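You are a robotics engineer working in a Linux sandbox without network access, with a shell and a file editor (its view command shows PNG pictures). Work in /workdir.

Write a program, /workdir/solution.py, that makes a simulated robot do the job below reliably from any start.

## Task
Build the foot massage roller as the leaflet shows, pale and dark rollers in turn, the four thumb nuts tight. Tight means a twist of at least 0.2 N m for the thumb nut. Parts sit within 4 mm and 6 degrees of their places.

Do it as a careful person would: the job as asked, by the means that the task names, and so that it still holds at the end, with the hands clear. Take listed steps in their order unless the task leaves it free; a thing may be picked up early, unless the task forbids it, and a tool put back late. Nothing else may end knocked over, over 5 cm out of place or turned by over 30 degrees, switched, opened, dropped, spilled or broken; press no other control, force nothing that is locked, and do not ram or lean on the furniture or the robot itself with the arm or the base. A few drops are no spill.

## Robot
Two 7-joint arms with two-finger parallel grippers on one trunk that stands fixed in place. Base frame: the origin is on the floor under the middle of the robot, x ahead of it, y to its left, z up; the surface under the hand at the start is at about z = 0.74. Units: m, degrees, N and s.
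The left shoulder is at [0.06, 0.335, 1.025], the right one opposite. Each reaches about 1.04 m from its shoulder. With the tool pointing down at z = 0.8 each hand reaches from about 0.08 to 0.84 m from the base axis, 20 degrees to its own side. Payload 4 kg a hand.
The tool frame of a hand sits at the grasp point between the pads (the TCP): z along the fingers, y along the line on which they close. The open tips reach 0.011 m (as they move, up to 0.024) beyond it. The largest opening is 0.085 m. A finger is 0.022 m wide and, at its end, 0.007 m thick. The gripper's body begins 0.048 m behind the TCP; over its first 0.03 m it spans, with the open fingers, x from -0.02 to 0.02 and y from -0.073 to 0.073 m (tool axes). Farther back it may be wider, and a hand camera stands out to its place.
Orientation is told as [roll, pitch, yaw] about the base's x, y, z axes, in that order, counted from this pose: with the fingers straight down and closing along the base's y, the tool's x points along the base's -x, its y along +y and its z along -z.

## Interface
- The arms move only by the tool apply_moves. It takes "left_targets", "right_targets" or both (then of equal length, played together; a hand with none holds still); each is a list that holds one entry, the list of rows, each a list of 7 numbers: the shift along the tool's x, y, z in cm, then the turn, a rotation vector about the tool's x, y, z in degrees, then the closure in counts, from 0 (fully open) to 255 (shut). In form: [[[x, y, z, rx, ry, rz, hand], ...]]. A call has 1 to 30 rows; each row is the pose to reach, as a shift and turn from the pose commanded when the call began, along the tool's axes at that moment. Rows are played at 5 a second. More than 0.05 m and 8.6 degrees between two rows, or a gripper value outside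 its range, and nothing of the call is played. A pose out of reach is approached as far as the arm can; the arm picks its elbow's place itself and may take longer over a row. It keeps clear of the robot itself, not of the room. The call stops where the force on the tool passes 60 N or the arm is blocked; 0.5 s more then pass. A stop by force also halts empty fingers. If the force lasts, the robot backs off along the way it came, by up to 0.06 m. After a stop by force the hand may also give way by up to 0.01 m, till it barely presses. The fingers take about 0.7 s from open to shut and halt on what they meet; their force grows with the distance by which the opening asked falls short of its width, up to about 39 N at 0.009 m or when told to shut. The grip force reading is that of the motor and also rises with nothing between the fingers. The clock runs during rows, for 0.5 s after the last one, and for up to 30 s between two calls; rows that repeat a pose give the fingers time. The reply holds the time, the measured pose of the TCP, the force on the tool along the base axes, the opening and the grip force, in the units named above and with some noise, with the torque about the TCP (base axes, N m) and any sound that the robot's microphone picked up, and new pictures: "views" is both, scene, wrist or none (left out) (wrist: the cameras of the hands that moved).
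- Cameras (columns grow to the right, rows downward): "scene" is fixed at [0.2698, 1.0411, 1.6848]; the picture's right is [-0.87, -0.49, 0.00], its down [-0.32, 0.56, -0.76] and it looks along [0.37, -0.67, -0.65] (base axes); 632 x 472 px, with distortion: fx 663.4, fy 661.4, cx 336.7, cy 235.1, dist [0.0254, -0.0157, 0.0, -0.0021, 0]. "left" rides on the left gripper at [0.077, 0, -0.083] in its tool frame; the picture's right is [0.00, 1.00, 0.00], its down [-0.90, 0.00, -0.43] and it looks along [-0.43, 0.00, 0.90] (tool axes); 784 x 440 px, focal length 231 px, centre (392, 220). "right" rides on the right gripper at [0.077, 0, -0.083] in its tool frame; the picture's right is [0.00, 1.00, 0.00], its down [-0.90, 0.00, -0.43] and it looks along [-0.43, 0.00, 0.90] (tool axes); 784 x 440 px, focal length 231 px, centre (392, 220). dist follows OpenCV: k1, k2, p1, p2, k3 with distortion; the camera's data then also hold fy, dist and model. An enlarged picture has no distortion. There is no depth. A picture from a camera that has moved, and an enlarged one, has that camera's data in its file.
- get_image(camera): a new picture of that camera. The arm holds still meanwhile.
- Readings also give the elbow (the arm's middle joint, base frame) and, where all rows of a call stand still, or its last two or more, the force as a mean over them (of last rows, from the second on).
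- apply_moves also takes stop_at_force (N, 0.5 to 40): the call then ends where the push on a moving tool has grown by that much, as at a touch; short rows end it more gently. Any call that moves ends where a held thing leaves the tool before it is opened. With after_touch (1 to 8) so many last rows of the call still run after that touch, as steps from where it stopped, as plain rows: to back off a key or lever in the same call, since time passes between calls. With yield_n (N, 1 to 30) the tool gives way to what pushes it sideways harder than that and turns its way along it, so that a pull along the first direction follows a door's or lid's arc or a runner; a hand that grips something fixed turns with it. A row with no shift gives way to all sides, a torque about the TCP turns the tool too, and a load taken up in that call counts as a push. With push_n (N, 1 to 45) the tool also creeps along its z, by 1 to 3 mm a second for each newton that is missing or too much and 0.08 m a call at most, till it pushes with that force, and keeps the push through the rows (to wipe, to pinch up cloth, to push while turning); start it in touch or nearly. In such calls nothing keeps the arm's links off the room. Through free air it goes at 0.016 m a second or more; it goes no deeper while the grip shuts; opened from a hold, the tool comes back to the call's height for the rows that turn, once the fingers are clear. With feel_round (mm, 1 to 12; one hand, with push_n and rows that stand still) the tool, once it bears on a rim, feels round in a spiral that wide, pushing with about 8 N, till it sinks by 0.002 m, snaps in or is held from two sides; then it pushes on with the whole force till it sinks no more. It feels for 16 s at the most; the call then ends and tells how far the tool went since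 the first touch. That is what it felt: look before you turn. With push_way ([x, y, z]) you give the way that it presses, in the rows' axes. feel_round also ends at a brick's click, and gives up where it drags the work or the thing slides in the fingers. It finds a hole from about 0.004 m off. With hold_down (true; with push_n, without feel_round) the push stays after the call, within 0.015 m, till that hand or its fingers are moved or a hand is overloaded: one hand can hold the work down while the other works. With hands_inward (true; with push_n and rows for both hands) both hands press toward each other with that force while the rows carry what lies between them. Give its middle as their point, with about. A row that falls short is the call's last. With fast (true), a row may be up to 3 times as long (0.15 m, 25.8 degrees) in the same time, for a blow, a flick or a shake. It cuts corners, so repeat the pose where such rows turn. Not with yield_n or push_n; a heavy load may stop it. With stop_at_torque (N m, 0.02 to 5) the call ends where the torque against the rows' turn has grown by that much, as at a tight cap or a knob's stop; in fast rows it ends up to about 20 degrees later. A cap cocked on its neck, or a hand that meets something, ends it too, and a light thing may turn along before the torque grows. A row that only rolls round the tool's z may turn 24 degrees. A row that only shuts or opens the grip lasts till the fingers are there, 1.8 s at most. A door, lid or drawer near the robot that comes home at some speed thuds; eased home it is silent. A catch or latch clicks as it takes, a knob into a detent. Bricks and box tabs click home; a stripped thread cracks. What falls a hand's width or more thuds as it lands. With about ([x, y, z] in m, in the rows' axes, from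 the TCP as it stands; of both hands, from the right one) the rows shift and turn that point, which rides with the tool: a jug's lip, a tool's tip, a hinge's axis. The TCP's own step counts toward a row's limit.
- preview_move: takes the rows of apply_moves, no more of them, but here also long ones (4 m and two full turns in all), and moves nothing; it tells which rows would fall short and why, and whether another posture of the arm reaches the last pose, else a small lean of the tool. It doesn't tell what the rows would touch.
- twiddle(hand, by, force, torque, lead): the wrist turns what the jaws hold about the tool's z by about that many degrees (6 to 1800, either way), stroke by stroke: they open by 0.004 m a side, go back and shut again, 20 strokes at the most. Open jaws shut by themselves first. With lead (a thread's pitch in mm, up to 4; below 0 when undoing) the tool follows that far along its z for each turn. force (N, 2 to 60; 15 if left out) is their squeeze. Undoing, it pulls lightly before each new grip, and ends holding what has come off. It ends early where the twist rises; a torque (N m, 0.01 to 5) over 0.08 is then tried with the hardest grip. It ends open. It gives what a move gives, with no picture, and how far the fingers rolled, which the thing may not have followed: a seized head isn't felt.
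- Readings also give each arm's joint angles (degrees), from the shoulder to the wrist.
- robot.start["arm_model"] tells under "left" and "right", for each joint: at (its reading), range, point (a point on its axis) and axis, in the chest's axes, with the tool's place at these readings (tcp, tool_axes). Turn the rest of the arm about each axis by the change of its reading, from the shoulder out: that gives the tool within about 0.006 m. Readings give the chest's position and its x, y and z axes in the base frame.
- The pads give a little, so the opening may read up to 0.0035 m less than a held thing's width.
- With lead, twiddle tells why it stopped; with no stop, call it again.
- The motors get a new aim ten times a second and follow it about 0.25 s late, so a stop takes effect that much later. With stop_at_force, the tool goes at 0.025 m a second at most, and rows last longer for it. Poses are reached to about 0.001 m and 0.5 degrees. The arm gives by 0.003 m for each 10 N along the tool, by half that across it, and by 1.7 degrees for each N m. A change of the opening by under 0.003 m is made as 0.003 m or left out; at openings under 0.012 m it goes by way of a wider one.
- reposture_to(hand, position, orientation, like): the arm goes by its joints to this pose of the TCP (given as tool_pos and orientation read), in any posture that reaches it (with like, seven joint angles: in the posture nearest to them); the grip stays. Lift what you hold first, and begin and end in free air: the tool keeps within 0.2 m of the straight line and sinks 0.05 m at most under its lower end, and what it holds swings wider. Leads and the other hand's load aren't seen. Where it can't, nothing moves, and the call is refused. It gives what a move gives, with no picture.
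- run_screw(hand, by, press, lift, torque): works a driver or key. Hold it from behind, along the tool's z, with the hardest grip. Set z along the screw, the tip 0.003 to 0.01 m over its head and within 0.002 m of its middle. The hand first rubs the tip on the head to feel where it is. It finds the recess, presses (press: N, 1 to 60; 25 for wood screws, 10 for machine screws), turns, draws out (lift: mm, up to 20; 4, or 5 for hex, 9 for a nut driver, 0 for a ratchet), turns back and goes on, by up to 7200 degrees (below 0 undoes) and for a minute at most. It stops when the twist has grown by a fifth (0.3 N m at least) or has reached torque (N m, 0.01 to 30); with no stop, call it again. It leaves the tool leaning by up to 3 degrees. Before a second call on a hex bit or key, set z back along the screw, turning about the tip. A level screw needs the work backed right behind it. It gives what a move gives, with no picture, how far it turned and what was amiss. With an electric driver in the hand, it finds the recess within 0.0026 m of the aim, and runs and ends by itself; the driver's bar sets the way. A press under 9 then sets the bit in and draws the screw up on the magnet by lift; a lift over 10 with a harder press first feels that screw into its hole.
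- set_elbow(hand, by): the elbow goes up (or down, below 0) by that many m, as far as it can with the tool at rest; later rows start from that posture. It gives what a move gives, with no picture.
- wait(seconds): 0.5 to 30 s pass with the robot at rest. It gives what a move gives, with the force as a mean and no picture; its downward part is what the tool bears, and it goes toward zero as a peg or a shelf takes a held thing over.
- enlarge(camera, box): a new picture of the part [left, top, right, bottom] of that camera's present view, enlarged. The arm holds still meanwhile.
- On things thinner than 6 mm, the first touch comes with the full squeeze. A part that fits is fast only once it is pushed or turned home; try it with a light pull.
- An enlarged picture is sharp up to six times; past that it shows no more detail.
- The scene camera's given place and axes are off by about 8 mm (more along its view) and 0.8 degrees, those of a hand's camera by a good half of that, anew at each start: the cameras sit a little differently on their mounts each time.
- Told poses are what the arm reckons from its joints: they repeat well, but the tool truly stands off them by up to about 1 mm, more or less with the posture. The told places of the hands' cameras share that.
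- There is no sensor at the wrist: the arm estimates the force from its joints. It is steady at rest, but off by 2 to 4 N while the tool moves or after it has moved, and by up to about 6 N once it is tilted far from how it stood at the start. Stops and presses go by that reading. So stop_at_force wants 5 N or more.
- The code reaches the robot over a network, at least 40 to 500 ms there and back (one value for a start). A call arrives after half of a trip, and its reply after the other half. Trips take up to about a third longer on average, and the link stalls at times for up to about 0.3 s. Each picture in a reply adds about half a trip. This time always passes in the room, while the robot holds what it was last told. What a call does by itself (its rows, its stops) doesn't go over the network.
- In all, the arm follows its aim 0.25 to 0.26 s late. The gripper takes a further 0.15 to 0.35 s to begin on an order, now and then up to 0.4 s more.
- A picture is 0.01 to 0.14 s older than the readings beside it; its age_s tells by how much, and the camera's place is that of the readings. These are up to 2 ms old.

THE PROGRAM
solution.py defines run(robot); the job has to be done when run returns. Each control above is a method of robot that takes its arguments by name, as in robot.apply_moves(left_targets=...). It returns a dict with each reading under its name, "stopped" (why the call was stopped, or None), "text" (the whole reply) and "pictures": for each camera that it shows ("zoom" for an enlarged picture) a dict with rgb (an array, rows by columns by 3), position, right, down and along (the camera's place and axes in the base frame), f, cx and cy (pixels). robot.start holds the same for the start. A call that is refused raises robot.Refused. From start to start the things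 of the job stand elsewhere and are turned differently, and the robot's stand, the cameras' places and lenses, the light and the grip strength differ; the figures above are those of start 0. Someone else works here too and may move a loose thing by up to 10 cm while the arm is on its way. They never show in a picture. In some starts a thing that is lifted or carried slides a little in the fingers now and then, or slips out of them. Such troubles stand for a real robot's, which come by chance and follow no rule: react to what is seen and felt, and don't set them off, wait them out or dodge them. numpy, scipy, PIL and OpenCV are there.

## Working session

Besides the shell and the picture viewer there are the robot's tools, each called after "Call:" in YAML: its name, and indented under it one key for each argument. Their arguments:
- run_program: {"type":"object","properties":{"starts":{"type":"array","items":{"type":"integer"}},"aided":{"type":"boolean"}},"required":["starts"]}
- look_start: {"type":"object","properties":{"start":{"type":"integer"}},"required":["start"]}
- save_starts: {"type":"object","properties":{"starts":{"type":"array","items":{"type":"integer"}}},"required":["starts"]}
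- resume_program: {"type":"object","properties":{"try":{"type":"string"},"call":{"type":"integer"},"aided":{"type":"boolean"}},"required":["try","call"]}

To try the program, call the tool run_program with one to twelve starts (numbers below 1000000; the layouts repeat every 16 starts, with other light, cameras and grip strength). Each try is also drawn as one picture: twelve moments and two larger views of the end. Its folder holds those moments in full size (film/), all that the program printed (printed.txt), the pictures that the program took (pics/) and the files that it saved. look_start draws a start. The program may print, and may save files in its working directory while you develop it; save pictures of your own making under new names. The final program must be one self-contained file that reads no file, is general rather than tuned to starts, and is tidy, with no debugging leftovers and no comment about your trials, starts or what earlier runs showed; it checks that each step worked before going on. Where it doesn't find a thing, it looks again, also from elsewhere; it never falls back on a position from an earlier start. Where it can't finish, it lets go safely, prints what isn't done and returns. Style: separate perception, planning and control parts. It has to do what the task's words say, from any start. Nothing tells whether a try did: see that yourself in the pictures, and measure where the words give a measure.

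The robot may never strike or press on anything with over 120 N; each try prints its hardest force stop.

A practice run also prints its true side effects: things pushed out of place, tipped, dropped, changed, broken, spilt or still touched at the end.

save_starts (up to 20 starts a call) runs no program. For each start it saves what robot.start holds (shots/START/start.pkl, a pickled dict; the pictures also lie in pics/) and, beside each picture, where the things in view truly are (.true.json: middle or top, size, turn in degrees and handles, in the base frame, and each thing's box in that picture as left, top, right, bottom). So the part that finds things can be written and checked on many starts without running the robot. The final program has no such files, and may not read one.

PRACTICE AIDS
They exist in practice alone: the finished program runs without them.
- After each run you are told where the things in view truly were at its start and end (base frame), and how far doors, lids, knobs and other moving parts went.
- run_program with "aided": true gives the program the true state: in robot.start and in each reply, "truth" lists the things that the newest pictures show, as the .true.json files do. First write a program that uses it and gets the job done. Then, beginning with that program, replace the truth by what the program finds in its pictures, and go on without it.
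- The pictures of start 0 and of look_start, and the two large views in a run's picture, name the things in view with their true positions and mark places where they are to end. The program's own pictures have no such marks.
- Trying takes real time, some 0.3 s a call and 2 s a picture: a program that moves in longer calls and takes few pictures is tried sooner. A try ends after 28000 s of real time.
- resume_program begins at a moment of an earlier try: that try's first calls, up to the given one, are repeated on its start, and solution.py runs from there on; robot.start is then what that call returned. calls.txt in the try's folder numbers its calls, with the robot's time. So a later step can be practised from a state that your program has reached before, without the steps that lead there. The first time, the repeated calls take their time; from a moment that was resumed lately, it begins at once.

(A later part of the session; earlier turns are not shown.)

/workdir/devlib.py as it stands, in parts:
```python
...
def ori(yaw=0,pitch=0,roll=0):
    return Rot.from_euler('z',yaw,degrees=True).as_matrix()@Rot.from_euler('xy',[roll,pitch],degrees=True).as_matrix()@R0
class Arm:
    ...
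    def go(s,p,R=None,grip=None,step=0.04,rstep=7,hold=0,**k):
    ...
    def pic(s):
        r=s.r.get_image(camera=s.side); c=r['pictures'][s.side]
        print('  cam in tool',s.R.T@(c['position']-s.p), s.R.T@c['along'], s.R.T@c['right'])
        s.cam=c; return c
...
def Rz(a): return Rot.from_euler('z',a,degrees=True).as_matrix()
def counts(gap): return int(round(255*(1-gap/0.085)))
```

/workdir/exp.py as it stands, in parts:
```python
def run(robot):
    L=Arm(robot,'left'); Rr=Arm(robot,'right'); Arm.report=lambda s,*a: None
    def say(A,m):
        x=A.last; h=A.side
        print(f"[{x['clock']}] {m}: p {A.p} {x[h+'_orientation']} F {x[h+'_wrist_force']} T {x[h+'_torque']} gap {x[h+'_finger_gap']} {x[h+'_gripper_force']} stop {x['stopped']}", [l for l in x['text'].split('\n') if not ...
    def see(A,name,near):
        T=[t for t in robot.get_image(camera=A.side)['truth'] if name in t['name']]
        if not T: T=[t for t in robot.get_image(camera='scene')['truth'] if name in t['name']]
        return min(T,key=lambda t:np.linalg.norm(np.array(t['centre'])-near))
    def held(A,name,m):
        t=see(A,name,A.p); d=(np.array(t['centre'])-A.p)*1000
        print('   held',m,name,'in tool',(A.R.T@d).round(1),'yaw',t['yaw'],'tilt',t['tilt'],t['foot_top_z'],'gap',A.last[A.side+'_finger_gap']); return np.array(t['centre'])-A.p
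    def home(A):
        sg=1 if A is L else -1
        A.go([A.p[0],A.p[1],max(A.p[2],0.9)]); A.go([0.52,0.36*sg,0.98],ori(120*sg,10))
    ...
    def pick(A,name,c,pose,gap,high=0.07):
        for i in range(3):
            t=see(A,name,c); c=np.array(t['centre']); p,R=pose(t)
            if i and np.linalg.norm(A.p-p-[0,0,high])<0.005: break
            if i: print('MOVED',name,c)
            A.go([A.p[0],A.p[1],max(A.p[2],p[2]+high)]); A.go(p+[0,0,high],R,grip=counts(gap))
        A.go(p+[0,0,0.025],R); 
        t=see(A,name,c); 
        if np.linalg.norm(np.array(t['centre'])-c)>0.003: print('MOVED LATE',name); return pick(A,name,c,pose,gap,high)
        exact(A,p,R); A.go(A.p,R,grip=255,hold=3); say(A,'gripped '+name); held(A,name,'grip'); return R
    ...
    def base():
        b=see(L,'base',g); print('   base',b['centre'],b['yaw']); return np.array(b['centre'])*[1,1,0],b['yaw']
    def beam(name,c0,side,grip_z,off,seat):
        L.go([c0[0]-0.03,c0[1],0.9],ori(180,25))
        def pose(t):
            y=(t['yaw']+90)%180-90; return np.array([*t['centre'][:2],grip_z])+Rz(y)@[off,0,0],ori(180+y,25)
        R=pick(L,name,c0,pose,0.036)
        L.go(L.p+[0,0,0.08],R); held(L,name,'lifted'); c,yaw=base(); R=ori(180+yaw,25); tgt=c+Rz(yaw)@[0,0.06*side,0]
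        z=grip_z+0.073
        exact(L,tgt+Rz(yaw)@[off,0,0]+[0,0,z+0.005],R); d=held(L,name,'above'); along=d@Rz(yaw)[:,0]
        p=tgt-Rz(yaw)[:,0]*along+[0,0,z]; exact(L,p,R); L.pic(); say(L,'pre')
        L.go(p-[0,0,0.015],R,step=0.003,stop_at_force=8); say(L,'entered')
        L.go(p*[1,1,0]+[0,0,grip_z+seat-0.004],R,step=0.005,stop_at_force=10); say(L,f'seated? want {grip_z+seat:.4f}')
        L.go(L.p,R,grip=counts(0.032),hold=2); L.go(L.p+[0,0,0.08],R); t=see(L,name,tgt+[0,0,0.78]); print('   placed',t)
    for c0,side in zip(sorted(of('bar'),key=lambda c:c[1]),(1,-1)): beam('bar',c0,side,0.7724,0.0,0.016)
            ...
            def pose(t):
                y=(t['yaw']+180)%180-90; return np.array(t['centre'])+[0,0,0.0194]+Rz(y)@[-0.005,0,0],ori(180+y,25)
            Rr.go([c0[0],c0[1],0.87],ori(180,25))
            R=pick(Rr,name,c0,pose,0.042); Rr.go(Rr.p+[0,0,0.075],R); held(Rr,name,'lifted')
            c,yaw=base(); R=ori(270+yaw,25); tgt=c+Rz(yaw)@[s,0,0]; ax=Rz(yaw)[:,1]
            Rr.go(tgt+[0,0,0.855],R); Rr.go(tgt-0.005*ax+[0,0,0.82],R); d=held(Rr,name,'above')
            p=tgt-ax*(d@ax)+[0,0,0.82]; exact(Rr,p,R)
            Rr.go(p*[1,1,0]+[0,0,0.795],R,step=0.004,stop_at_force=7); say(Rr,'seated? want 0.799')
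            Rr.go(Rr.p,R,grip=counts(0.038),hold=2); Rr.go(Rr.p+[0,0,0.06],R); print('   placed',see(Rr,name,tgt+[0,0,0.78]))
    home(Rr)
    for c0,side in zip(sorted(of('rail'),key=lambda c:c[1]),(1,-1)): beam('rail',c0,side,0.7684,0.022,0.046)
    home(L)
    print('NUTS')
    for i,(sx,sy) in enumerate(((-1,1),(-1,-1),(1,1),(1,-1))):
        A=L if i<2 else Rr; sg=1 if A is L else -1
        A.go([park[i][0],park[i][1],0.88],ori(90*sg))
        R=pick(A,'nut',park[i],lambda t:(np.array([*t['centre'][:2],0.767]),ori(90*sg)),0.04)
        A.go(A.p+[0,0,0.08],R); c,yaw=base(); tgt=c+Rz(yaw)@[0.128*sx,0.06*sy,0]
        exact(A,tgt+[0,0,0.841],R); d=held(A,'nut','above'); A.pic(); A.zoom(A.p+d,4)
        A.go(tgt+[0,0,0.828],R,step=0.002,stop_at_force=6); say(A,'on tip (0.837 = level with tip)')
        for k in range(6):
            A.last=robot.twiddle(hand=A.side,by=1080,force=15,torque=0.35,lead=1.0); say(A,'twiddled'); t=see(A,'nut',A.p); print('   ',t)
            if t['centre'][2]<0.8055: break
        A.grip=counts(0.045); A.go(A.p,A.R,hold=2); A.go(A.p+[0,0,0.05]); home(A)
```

```bash
cd /workdir; D=runs/$(ls runs | tail -1); grep -v "cam in" $D/printed.txt | sed -e "s/'size': [^]]*\], //" | cut -c1-260 | head -110
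```

```text
[28.4] gripped nut: p [ 0.5844 -0.0375  0.7671] [0.1, 0.0, -89.9] F [2.3, -1.0, 1.5] T [0.24, 0.44, -0.01] gap 0.0256 37.7 stop None ["right joints allow a turn about the tool's z of: [270.0, -150.0]"]
   held grip nut in tool [ 0.5  0.6 20.1] yaw -161.0 tilt 0 [0.74, 0.754] gap 0.0256
   held carried nut in tool [ 0.7  0.8 19.4] yaw -161.0 tilt 1 [0.743, 0.757] gap 0.0256
[53.0] gripped nut: p [0.5984 0.1621 0.7674] [0.0, 0.0, 90.0] F [-0.2, -0.4, -0.7] T [-0.14, -0.09, -0.07] gap 0.0256 37.9 stop None ["left joints allow a turn about the tool's z of: [140.0, -290.0]"]
   held grip nut in tool [ 0.1  0.4 20.4] yaw 170.0 tilt 0 [0.74, 0.754] gap 0.0256
   held carried nut in tool [ 0.2  0.5 20.2] yaw 170.0 tilt 0 [0.743, 0.757] gap 0.0256
[73.5] gripped nut: p [0.599  0.0707 0.7668] [0.3, 0.2, 89.8] F [-0.4, 0.1, 0.1] T [-0.22, -0.19, -0.02] gap 0.026 37.9 stop None ["left joints allow a turn about the tool's z of: [140.0, -270.0]"]
   held grip nut in tool [ 0.6 -0.1 19.8] yaw 147.0 tilt 1 [0.74, 0.754] gap 0.026
   held carried nut in tool [ 0.8  1.  20.1] yaw 147.0 tilt 0 [0.743, 0.757] gap 0.026
[93.0] gripped nut: p [ 0.6247 -0.0917  0.7672] [0.1, 0.2, -90.2] F [1.8, 0.6, 1.5] T [-0.07, 0.44, -0.11] gap 0.0256 38.0 stop None ["right joints allow a turn about the tool's z of: [270.0, -140.0]"]
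   held grip nut in tool [-0.4  0.3 20.2] yaw 172.0 tilt 1 [0.74, 0.754] gap 0.0256
   held carried nut in tool [ 0.3  0.4 20.4] yaw 172.0 tilt 1 [0.743, 0.758] gap 0.0256
[121.2] dragged: p [0.5951 0.1669 0.8003] [0.0, 25.3, 179.8] F [1.3, -2.4, -1.5] T [-0.11, -0.06, 0.08] gap 0.006 37.1 stop None ["left joints allow a turn about the tool's z of: [260.0, -220.0]", "right joints allow a turn about the tool's z of: [200.0, -270.
[121.2] dragged: p [ 0.5954 -0.088   0.8004] [-0.1, 25.0, -179.9] F [3.8, 3.0, 1.2] T [0.29, 0.29, -0.05] gap 0.006 37.0 stop None ["left joints allow a turn about the tool's z of: [260.0, -220.0]", "right joints allow a turn about the tool's z of: [200.0, -27
MOVED LATE bar
[145.7] gripped bar: p [0.6313 0.2377 0.7726] [0.0, 24.9, 176.2] F [1.8, -0.5, -0.4] T [0.02, 0.05, 0.14] gap 0.0221 38.0 stop None ["left joints allow a turn about the tool's z of: [250.0, -240.0]"]
   held grip bar in tool [-6.8 -0.3 16.2] yaw -4.0 tilt 0 [0.74, 0.77] gap 0.0221
   held lifted bar in tool [-6.3 -0.9 15.9] yaw -4.0 tilt 0 [0.819, 0.85] gap 0.0221
   base [0.654, 0.04, 0.775] -90.0
   held above bar in tool [-7.7 -0.2 15.4] yaw -90.0 tilt 0 [0.818, 0.849] gap 0.0221
[154.5] pre: p [0.7139 0.0396 0.8453] [-0.1, 25.0, 90.2] F [0.3, -1.1, -1.6] T [-0.05, 0.0, 0.11] gap 0.0221 37.8 stop None ["left joints allow a turn about the tool's z of: [110.0, -270.0]"]
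[156.6] entered: p [0.7144 0.0398 0.8302] [0.0, 25.1, 90.2] F [-0.8, -0.3, -2.3] T [-0.28, -0.08, -0.05] gap 0.0221 38.2 stop None ["left joints allow a turn about the tool's z of: [110.0, -270.0]"]
[159.5] seated? want 0.7884: p [0.7146 0.0396 0.7905] [-0.3, 24.8, 89.9] F [-0.2, 0.2, 5.9] T [0.06, 0.34, 0.03] gap 0.0221 38.3 stop None ["left joints allow a turn about the tool's z of: [110.0, -270.0]"]
   placed {'name': 'notched bar', 'centre': [0.715, 0.039, 0.773], 'yaw': -90.0, 'tilt': 0, 'foot_top_z': [0.758, 0.788]}
[174.8] gripped bar: p [0.7082 0.312  0.7726] [-0.3, 25.0, 178.1] F [-0.4, 1.6, -0.7] T [-0.38, -0.18, 0.03] gap 0.0221 38.0 stop None ["left joints allow a turn about the tool's z of: [230.0, -230.0]"]
   held grip bar in tool [-7.6 -0.9 15.9] yaw -2.0 tilt 0 [0.74, 0.77] gap 0.0221
   held lifted bar in tool [-6.4 -0.4 15.9] yaw -2.0 tilt 1 [0.818, 0.85] gap 0.0221
   base [0.654, 0.04, 0.775] -90.0
   held above bar in tool [-7.1 -0.1 15.8] yaw -90.0 tilt 0 [0.818, 0.848] gap 0.0221
[185.6] pre: p [0.5933 0.0399 0.8448] [0.3, 24.7, 90.2] F [1.5, -0.7, -1.7] T [0.02, 0.18, -0.05] gap 0.0221 37.9 stop None ["left joints allow a turn about the tool's z of: [140.0, -280.0]"]
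[187.7] entered: p [0.5942 0.0399 0.8305] [-0.1, 25.1, 90.0] F [1.6, -0.8, -0.7] T [0.09, 0.21, -0.04] gap 0.0221 37.5 stop None ["left joints allow a turn about the tool's z of: [140.0, -290.0]"]
[189.4] seated? want 0.7884: p [0.5946 0.0407 0.8197] [-0.2, 25.7, 89.8] F [0.9, -2.8, 0.0] T [0.26, 0.14, -0.34] gap 0.0221 38.2 stop stopped in row 5 (left hand): the force on the tool changed by as much as was asked; the commanded pose now lies on the row's
   placed {'name': 'notched bar', 'centre': [0.594, 0.039, 0.773], 'yaw': -90.0, 'tilt': 0, 'foot_top_z': [0.758, 0.788]}
[211.1] gripped ribbed: p [ 0.7539 -0.1775  0.7813] [-0.1, 25.0, -173.0] F [0.4, 0.0, 3.2] T [0.12, 0.19, 0.0] gap 0.0283 37.5 stop None ["right joints allow a turn about the tool's z of: [210.0, -230.0]"]
   held grip ribbed in tool [-4.4  0.  19.2] yaw -83.0 tilt 0 [0.748, 0.776] gap 0.0283
   held lifted ribbed in tool [-3.8  0.7 19.4] yaw -83.0 tilt 0 [0.822, 0.851] gap 0.0283
   base [0.654, 0.04, 0.775] -90.0
   held above ribbed in tool [-7.6  2.  24.1] yaw -90.0 tilt 0 [0.784, 0.813] gap 0.0283
[222.5] seated? want 0.799: p [0.6507 0.1401 0.8036] [0.0, 25.2, -179.8] F [-0.1, -0.3, 3.3] T [0.23, 0.11, -0.02] gap 0.0283 37.8 stop stopped in row 7 (right hand): the force on the tool changed by as much as was asked; the commanded pose now lies on the row
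   placed {'name': 'ribbed roller', 'centre': [0.655, 0.14, 0.782], 'yaw': -90.0, 'tilt': 0, 'foot_top_z': [0.768, 0.797]}
[238.6] gripped ribbed: p [ 0.7587 -0.2276  0.7809] [0.3, 24.7, -172.5] F [-0.9, -1.5, 2.6] T [0.34, 0.01, -0.08] gap 0.0288 37.9 stop None ["right joints allow a turn about the tool's z of: [220.0, -220.0]"]
   held grip ribbed in tool [-2.2  0.1 19.8] yaw -83.0 tilt 0 [0.748, 0.776] gap 0.0288
   held lifted ribbed in tool [-2.1  0.6 19.3] yaw -84.0 tilt 1 [0.823, 0.853] gap 0.0288
   base [0.654, 0.04, 0.775] -90.0
   held above ribbed in tool [-2.5  0.8 20.6] yaw -91.0 tilt 1 [0.787, 0.816] gap 0.0283
[249.9] seated? want 0.799: p [0.6476 0.04   0.801 ] [-0.2, 24.9, 179.9] F [-0.4, 0.4, 2.8] T [-0.03, 0.21, -0.05] gap 0.0283 38.0 stop stopped in row 7 (right hand): the force on the tool changed by as much as was asked; the commanded pose now lies on the row
   placed {'name': 'ribbed roller', 'centre': [0.654, 0.04, 0.782], 'yaw': -91.0, 'tilt': 0, 'foot_top_z': [0.768, 0.797]}
[264.9] gripped ribbed: p [ 0.765  -0.2767  0.7814] [0.5, 25.0, -173.2] F [1.0, -0.5, 1.5] T [0.04, 0.09, -0.01] gap 0.0283 37.7 stop None ["right joints allow a turn about the tool's z of: [220.0, -220.0]"]
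   held grip ribbed in tool [-3.7  0.7 19.7] yaw -84.0 tilt 1 [0.748, 0.777] gap 0.0283
   held lifted ribbed in tool [-2.8  0.5 19.5] yaw -83.0 tilt 1 [0.822, 0.851] gap 0.0283
   base [0.654, 0.04, 0.775] -90.0
   held above ribbed in tool [-2.9  0.7 19.8] yaw -90.0 tilt 1 [0.785, 0.815] gap 0.0283
[275.7] seated? want 0.799: p [ 0.6487 -0.0598  0.8019] [-0.1, 24.9, 179.9] F [-1.6, -1.4, 3.8] T [0.36, -0.04, 0.11] gap 0.0283 37.9 stop stopped in row 7 (right hand): the force on the tool changed by as much as was asked; the commanded pose now lies on the 
   placed {'name': 'ribbed roller', 'centre': [0.654, -0.06, 0.782], 'yaw': -90.0, 'tilt': 0, 'foot_top_z': [0.768, 0.797]}
[292.0] gripped studded: p [ 0.7711 -0.3264  0.7818] [-0.2, 25.0, -173.0] F [0.0, -1.0, 0.6] T [0.3, 0.02, -0.1] gap 0.0283 37.9 stop None ["right joints allow a turn about the tool's z of: [230.0, -210.0]"]
   held grip studded in tool [-3.9  0.3 20. ] yaw -83.0 tilt 1 [0.748, 0.777] gap 0.0283
   held lifted studded in tool [-4.6  0.4 19.4] yaw -83.0 tilt 1 [0.822, 0.852] gap 0.0283
   base [0.654, 0.04, 0.775] -90.0
   held above studded in tool [-3.9 -0.  19.6] yaw -90.0 tilt 1 [0.787, 0.817] gap 0.0283
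[305.4] seated? want 0.799: p [0.6505 0.0906 0.8023] [0.3, 25.3, -179.9] F [-0.5, -0.7, 2.5] T [0.28, -0.02, -0.1] gap 0.0283 38.1 stop stopped in row 7 (right hand): the force on the tool changed by as much as was asked; the commanded pose now lies on the row
   placed {'name': 'studded roller', 'centre': [0.654, 0.09, 0.782], 'yaw': -90.0, 'tilt': 0, 'foot_top_z': [0.768, 0.797]}
[322.8] gripped studded: p [ 0.7762 -0.3764  0.7818] [-0.1, 25.2, -173.1] F [-0.7, -1.7, 2.1] T [0.31, -0.04, -0.08] gap 0.0283 37.6 stop None ["right joints allow a turn about the tool's z of: [230.0, -200.0]"]
   held grip studded in tool [-3.2  0.3 20.4] yaw -83.0 tilt 1 [0.748, 0.777] gap 0.0283
   held lifted studded in tool [-2.9  1.  20.3] yaw -83.0 tilt 1 [0.823, 0.852] gap 0.0283
   base [0.654, 0.04, 0.775] -90.0
   held above studded in tool [-2.2  0.  20.3] yaw -91.0 tilt 1 [0.786, 0.815] gap 0.0283
[334.6] seated? want 0.799: p [ 0.6477 -0.01    0.802 ] [-0.2, 25.1, 180.0] F [-0.7, 0.0, 3.4] T [0.12, 0.18, -0.13] gap 0.0283 37.5 stop stopped in row 7 (right hand): the force on the tool changed by as much as was asked; the commanded pose now lies on the r
   placed {'name': 'studded roller', 'centre': [0.654, -0.01, 0.782], 'yaw': -90.0, 'tilt': 0, 'foot_top_z': [0.768, 0.797]}
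[354.5] gripped rail: p [0.7355 0.3682 0.7683] [0.0, 24.9, -178.9] F [0.4, -0.2, 0.2] T [-0.05, 0.04, 0.1] gap 0.0221 37.7 stop None ["left joints allow a turn about the tool's z of: [220.0, -230.0]"]
   held grip rail in tool [-29.8  -0.2  10.8] yaw 1.0 tilt 0 [0.74, 0.752] gap 0.0221
   held lifted rail in tool [-29.1  -0.9  10.1] yaw 1.0 tilt 0 [0.819, 0.834] gap 0.0221
   base [0.654, 0.04, 0.775] -90.0
   held above rail in tool [-29.6   0.2  10.6] yaw -90.0 tilt 0 [0.819, 0.832] gap 0.0221
[365.9] pre: p [0.7133 0.0178 0.8413] [0.4, 24.6, 90.0] F [1.1, -2.5, -1.9] T [0.06, 0.11, -0.08] gap 0.0221 37.4 stop None ["left joints allow a turn about the tool's z of: [120.0, -260.0]"]
[367.9] entered: p [0.7143 0.0174 0.8271] [-0.1, 25.0, 90.1] F [1.4, 0.0, 1.2] T [-0.08, 0.08, -0.07] gap 0.0221 37.3 stop None ["left joints allow a turn about the tool's z of: [120.0, -260.0]"]
[369.5] seated? want 0.8144: p [0.7141 0.0173 0.8232] [0.0, 24.9, 90.2] F [0.8, -0.4, 0.2] T [-0.05, 0.09, -0.02] gap 0.0221 37.4 stop stopped in row 4 (left hand): the force on the tool changed by as much as was asked; the commanded pose now lies on the row's
   placed {'name': 'top rail', 'centre': [0.715, 0.04, 0.794], 'yaw': -90.0, 'tilt': 0, 'foot_top_z': [0.788, 0.8]}
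[385.0] gripped rail: p [0.6919 0.4545 0.7683] [-0.2, 25.0, 164.2] F [0.8, 0.7, -0.1] T [-0.32, 0.11, -0.08] gap 0.0221 38.1 stop None ["left joints allow a turn about the tool's z of: [190.0, -260.0]"]
   held grip rail in tool [-29.3  -0.5  11. ] yaw -16.0 tilt 0 [0.74, 0.752] gap 0.0221
   held lifted rail in tool [-30.6   0.1  14.2] yaw -16.0 tilt 3 [0.81, 0.836] gap 0.0221
   base [0.654, 0.04, 0.775] -90.0
   held above rail in tool [-30.6  -0.6  14.2] yaw -90.0 tilt 3 [0.808, 0.834] gap 0.0221
[395.6] pre: p [0.5944 0.018  0.8421] [-0.1, 25.0, 89.8] F [1.5, -1.1, -1.3] T [0.01, 0.15, -0.09] gap 0.0221 37.8 stop None ["left joints allow a turn about the tool's z of: [140.0, -280.0]"]
[398.0] entered: p [0.5941 0.0187 0.8257] [-0.1, 24.9, 90.1] F [1.9, -1.5, 0.0] T [0.09, 0.13, -0.16] gap 0.0221 37.6 stop None ["left joints allow a turn about the tool's z of: [150.0, -280.0]"]
[399.9] seated? want 0.8144: p [0.5946 0.0185 0.8182] [0.2, 25.3, 90.3] F [1.9, -0.2, 1.3] T [0.03, 0.25, -0.08] gap 0.0221 38.1 stop stopped in row 4 (left hand): the force on the tool changed by as much as was asked; the commanded pose now lies on the row's 
   placed {'name': 'top rail', 'centre': [0.594, 0.041, 0.794], 'yaw': -90.0, 'tilt': 0, 'foot_top_z': [0.788, 0.8]}
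NUTS
[419.1] gripped nut: p [0.5528 0.1595 0.7779] [2.1, -0.2, 90.0] F [12.1, 2.9, 39.2] T [-0.06, -0.37, -0.08] gap 0.0 30.2 stop None ["left joints allow a turn about the tool's z of: [150.0, -290.0]"]
   held grip nut in tool [-0.4 12.7 31.4] yaw 170.0 tilt 0 [0.74, 0.754] gap 0.0
   base [0.654, 0.039, 0.775] -90.0
   held above nut in tool [ 77.8 175.2  93.8] yaw 147.0 tilt 0 [0.74, 0.754] gap 0.0
[427.7] on tip (0.837 = level with tip): p [0.7143 0.1672 0.8321] [-0.4, 0.0, 90.0] F [-1.1, -1.2, 5.2] T [0.1, -0.19, 0.12] gap 0.0 0.1 stop None ["left joints allow a turn about the tool's z of: [120.0, -260.0]", 'stops so far: 1, the hardest at 60 N']
[429.9] twiddled: p [0.7139 0.1674 0.8322] [-0.1, -0.2, 90.0] F [-0.6, -1.1, 2.7] T [0.19, -0.22, 0.1] gap 0.0 0.0 stop the jaws are shut, and hold nothing ['stops so far: 1, the hardest at 60 N', 'fingers rolled: 0.0', 'strokes: 0', 'stopped: the jaws are shu
    {'name': 'thumb nut', 'centre': [0.54, 0.089, 0.747], 'yaw': 147.0, 'tilt': 0, 'foot_top_z': [0.74, 0.754]}
[445.8] gripped nut: p [0.5402 0.0893 0.7676] [-0.1, -0.1, 90.1] F [-0.3, -1.3, 0.5] T [0.02, -0.13, 0.02] gap 0.026 37.4 stop None ["left joints allow a turn about the tool's z of: [160.0, -280.0]", 'stops so far: 1, the hardest at 60 N']
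   held grip nut in tool [ 0.3  0.2 20.6] yaw 147.0 tilt 1 [0.74, 0.754] gap 0.026
   base [0.716, 0.04, 0.775] -116.0
   held above nut in tool [ 0.4  1.  20.7] yaw 147.0 tilt 1 [0.813, 0.827] gap 0.026
[454.8] on tip (0.837 = level with tip): p [0.7186 0.1821 0.8337] [-0.2, 0.0, 90.1] F [-0.7, 0.4, 1.4] T [-0.06, -0.34, 0.04] gap 0.026 37.9 stop stopped in row 7 (left hand): the force on the tool changed by as much as was asked; the commanded pose now lies o
[516.3] twiddled: p [0.7191 0.1816 0.8324] [-0.3, 0.1, -10.4] F [0.8, -1.6, -0.6] T [0.06, 0.03, -0.01] gap 0.0389 0.0 stop None ['stops so far: 1, the hardest at 60 N', 'fingers rolled: 820.0', 'strokes: 6']
    {'name': 'thumb nut', 'centre': [0.718, 0.182, 0.811], 'yaw': 46.0, 'tilt': 0, 'foot_top_z': [0.804, 0.818]}
[589.7] twiddled: p [0.7183 0.1814 0.8329] [-0.1, 0.1, -0.6] F [-0.3, -0.8, -0.3] T [-0.01, -0.09, 0.01] gap 0.0389 0.0 stop None ['stops so far: 1, the hardest at 60 N', 'fingers rolled: 890.0', 'strokes: 6']
    {'name': 'thumb nut', 'centre': [0.718, 0.182, 0.808], 'yaw': -126.0, 'tilt': 0, 'foot_top_z': [0.801, 0.815]}
[642.9] twiddled: p [0.7196 0.1806 0.8329] [0.5, 0.5, 127.9] F [0.1, -1.9, -0.6] T [0.06, -0.01, 0.03] gap 0.0384 0.1 stop the twist at the wrist rose to the torque asked for ['stops so far: 1, the hardest at 60 N', 'fingers rolled: 450.0', 'strokes: 5', 'stop
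    {'name': 'thumb nut', 'centre': [0.718, 0.182, 0.807], 'yaw': 147.0, 'tilt': 0, 'foot_top_z': [0.8, 0.814]}
[655.4] twiddled: p [0.7196 0.1805 0.8331] [0.5, 0.4, 126.0] F [1.6, -1.7, -1.2] T [0.15, 0.27, 0.22] gap 0.0384 0.1 stop the twist at the wrist rose to the torque asked for ['stops so far: 1, the hardest at 60 N', 'fingers rolled: 1.0', 'strokes: 2', 'stopped
    {'name': 'thumb nut', 'centre': [0.718, 0.182, 0.807], 'yaw': 147.0, 'tilt': 0, 'foot_top_z': [0.8, 0.814]}
[667.8] twiddled: p [0.7195 0.1807 0.8334] [0.5, 0.4, 122.3] F [0.2, -0.3, -0.2] T [-0.06, -0.07, 0.04] gap 0.0389 0.0 stop the twist at the wrist rose to the torque asked for ['stops so far: 1, the hardest at 60 N', 'fingers rolled: 1.0', 'strokes: 2', 'stopp
    {'name': 'thumb nut', 'centre': [0.718, 0.182, 0.807], 'yaw': 147.0, 'tilt': 0, 'foot_top_z': [0.8, 0.814]}
[681.0] twiddled: p [0.7191 0.1806 0.8332] [0.3, 0.7, 98.8] F [0.7, -1.8, -1.1] T [0.17, 0.12, 0.08] gap 0.0391 0.1 stop the twist at the wrist rose to the torque asked for ['stops so far: 1, the hardest at 60 N', 'fingers rolled: 21.0', 'strokes: 2', 'stopped
```

```bash
cd /workdir; D=runs/007_start8; grep -v "cam in" $D/printed.txt | sed -e "s/'size': [^]]*\], //" -e "s/\"[a-z]* joints allow[^\"]*\"//g" -e "s/'stops so far[^']*'//" | sed -n '111,124p' | cut -c1-330; grep -m1 -o "stopped in row.*" $D/printed.txt | cut -c1-330; ls $D/film
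```

```text
    {'name': 'thumb nut', 'centre': [0.718, 0.182, 0.807], 'yaw': 147.0, 'tilt': 0, 'foot_top_z': [0.8, 0.814]}
[699.4] gripped nut: p [0.5414 0.021  0.7678] [-0.1, -0.1, -90.2] F [0.9, -0.6, 1.3] T [0.15, 0.22, -0.15] gap 0.0252 37.2 stop None [, ]
   held grip nut in tool [ 0.   0.6 20.8] yaw -164.0 tilt 0 [0.74, 0.754] gap 0.0252
   base [0.716, 0.04, 0.775] -116.0
   held above nut in tool [ 0.4 -0.2 20.9] yaw -164.0 tilt 0 [0.813, 0.827] gap 0.0252
[706.9] on tip (0.837 = level with tip): p [ 0.7133 -0.1009  0.8362] [0.0, -0.3, -90.0] F [-0.8, -1.5, 2.0] T [0.47, 0.0, 0.0] gap 0.0252 38.1 stop stopped in row 5 (right hand): the force on the tool changed by as much as was asked; the commanded pose now lies on the row's line, as far along as the tool got [, , "stopped in row
[772.3] twiddled: p [ 0.7118 -0.101   0.8421] [-0.6, -0.4, 39.7] F [1.5, -0.4, 0.0] T [0.2, 0.28, -0.16] gap 0.0376 0.0 stop None [, 'fingers rolled: 950.0', 'strokes: 6']
    {'name': 'thumb nut', 'centre': [0.71, -0.107, 0.813], 'yaw': -60.0, 'tilt': 59, 'foot_top_z': [0.793, 0.832]}
[774.8] twiddled: p [ 0.713  -0.1005  0.8505] [-0.7, -0.5, 39.7] F [0.4, -0.3, 0.8] T [0.27, 0.07, -0.05] gap 0.0 30.3 stop the grip shut on nothing [, 'fingers rolled: 0.0', 'strokes: 0', 'stopped: the grip shut on nothing']
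    {'name': 'thumb nut', 'centre': [0.709, -0.108, 0.813], 'yaw': -49.0, 'tilt': 64, 'foot_top_z': [0.793, 0.832]}
[777.3] twiddled: p [ 0.713  -0.1005  0.8505] [-0.7, -0.6, 39.7] F [0.2, 0.0, 0.6] T [0.24, 0.06, -0.05] gap 0.0 30.2 stop the jaws are shut, and hold nothing [, 'fingers rolled: 0.0', 'strokes: 0', 'stopped: the jaws are shut, and hold nothing']
    {'name': 'thumb nut', 'centre': [0.71, -0.107, 0.812], 'yaw': -57.0, 'tilt': 60, 'foot_top_z': [0.793, 0.832]}
[779.9] twiddled: p [ 0.713  -0.1005  0.8505] [-0.7, -0.6, 39.7] F [0.2, 0.0, 0.4] T [0.23, 0.1, -0.06] gap 0.0 30.5 stop the jaws are shut, and hold nothing [, 'fingers rolled: 0.0', 'strokes: 0', 'stopped: the jaws are shut, and hold nothing']
    {'name': 'thumb nut', 'centre': [0.71, -0.107, 0.812], 'yaw': -57.0, 'tilt': 60, 'foot_top_z': [0.793, 0.832]}
stopped in row 5 (left hand): the force on the tool changed by as much as was asked; the commanded pose now lies on the row's line, as far along as the tool got ["left joints allow a turn about the tool's z of: [140.0, -290.0]", "stopped in row 5 (left hand): the force on the tool changed by as much as was asked; the commanded p
00_0s.png
01_28s.png
02_64s.png
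03_86s.png
04_109s.png
05_153s.png
06_191s.png
07_263s.png
08_329s.png
09_407s.png
10_681s.png
11_812s.png
```

View /workdir/runs/007_start8/film.png

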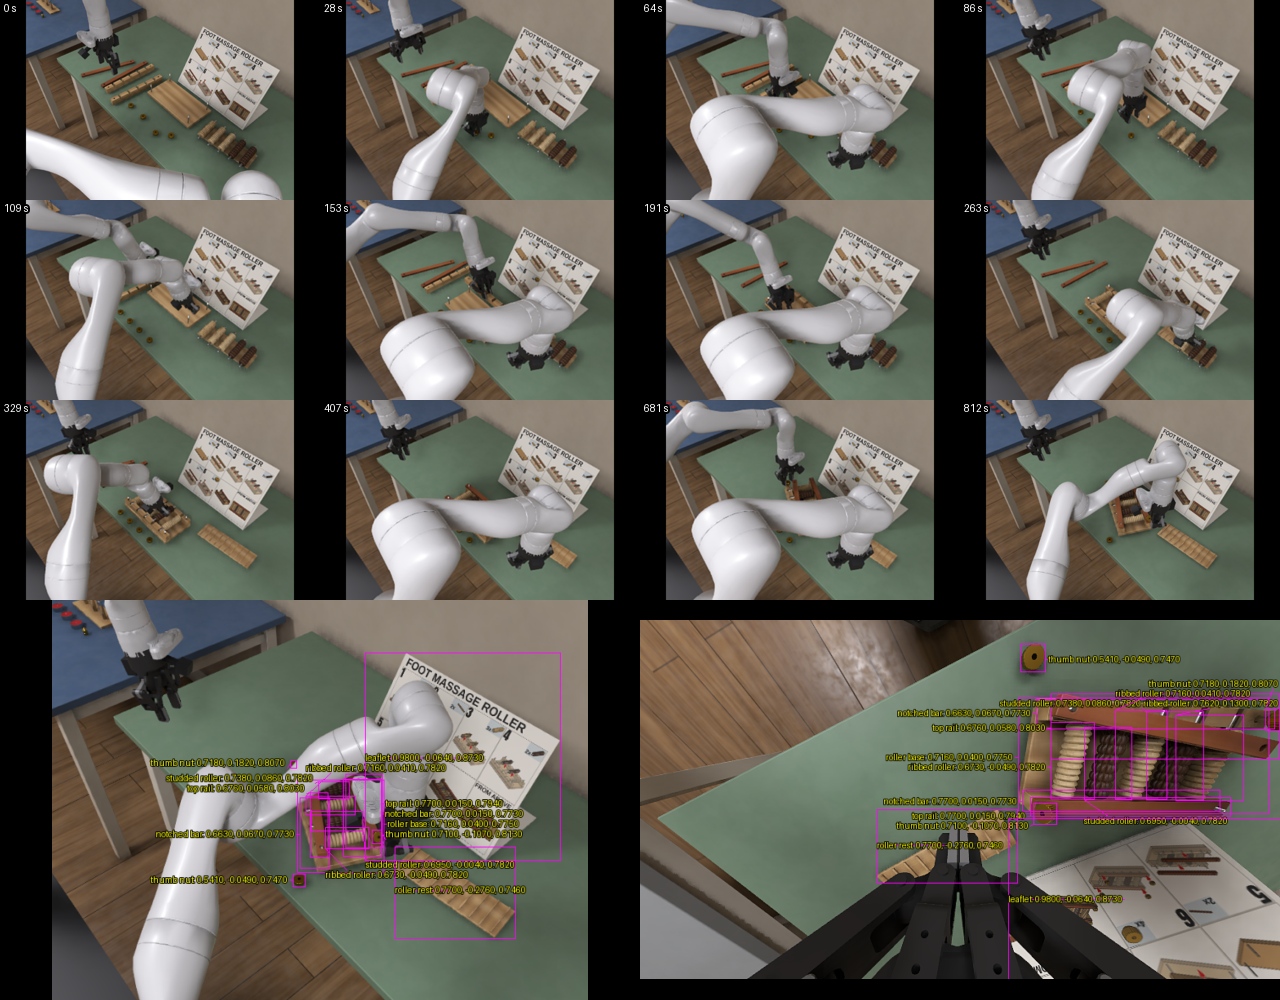

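```bash
cd /workdir
python3 - <<'EOF'
s=open('/workdir/exp.py').read()
a=s.index("    def say(A,m):"); b=s.index("    def see(")
s=s[:a]+"    def say(A,m): pass\n    ref={}\n    class Lost(Exception): pass\n"+s[b:]
a=s.index("        print('   held'"); b=s.index("    def home(")
s=s[:a]+'''        e=A.R.T@d
        if m=='grip': ref[name]=(e,t['tilt'])
        elif A.last[A.side+'_finger_gap']<0.015:
            robot.wait(seconds=2); A.go(A.p+[0,0,0.06],grip=0); t=see(A,name,A.p)
            print(A.last['clock'],'DROP',m,name,'hand',A.p-[0,0,0.06],t['centre'],t['yaw'],'tilt',t['tilt'],t['foot_top_z']); raise Lost
        elif np.linalg.norm(e-ref[name][0])>2 or abs(t['tilt']-ref[name][1])>1: print(A.last['clock'],'slide',m,name,(e-ref[name][0]).round(1),'tilt',t['tilt']); ref[name]=(e,t['tilt'])
        return np.array(t['centre'])-A.p
'''+s[b:]
s=s.replace("print('   base',b['centre'],b['yaw']); ","")
s=s.replace("print('   placed',t)","ok(t,grip_z+seat-0.0005-(0.0175 if name=='bar' else 0.0224)+0.002)").replace("print('   placed',see(Rr,name,tgt+[0,0,0.78]))","ok(see(Rr,name,tgt+[0,0,0.78]),0.782)")
s=s.replace("    def home(","    def ok(t,z):\n        if abs(t['centre'][2]-z)>0.002: print('BAD',t)\n    def home(")
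s=s.replace("; L.pic(); say(L,'pre')","").replace("print('MOVED LATE',name)","print('MOVED LATE',name,c,t['centre'],t['yaw'])").replace("print('MOVED',name,c)","print('MOVED',name,c,t['yaw'])")
a=s.index("    print('NUTS')")
s=s[:a]+'''    for i,(sx,sy) in enumerate(((-1,1),(-1,-1),(1,1),(1,-1))):
        A=L if i<2 else Rr; sg=1 if A is L else -1
        A.go([park[i][0],park[i][1],0.88],ori(90*sg))
        R=pick(A,'nut',park[i],lambda t:(np.array([*t['centre'][:2],0.767]),ori(175*sg)),0.04); p=A.p
        A.go(A.p+[0,0,0.08],R); held(A,'nut','lifted'); c,yaw=base(); tgt=c+Rz(yaw)@[0.128*sx,0.06*sy,0]
        A.go(tgt+[0,0,0.841],R); held(A,'nut','above'); A.go(p+[0,0,0.08],R); A.go(p,R); A.go(p,R,grip=counts(0.04),hold=2); home(A)
_run=run
def run(robot):
    try: _run(robot)
    except Exception as e: print('END',type(e),e)
'''
open('/workdir/exp.py','w').write(s)
EOF
cat devlib.py exp.py > solution.py
```

```text
(no output)
```

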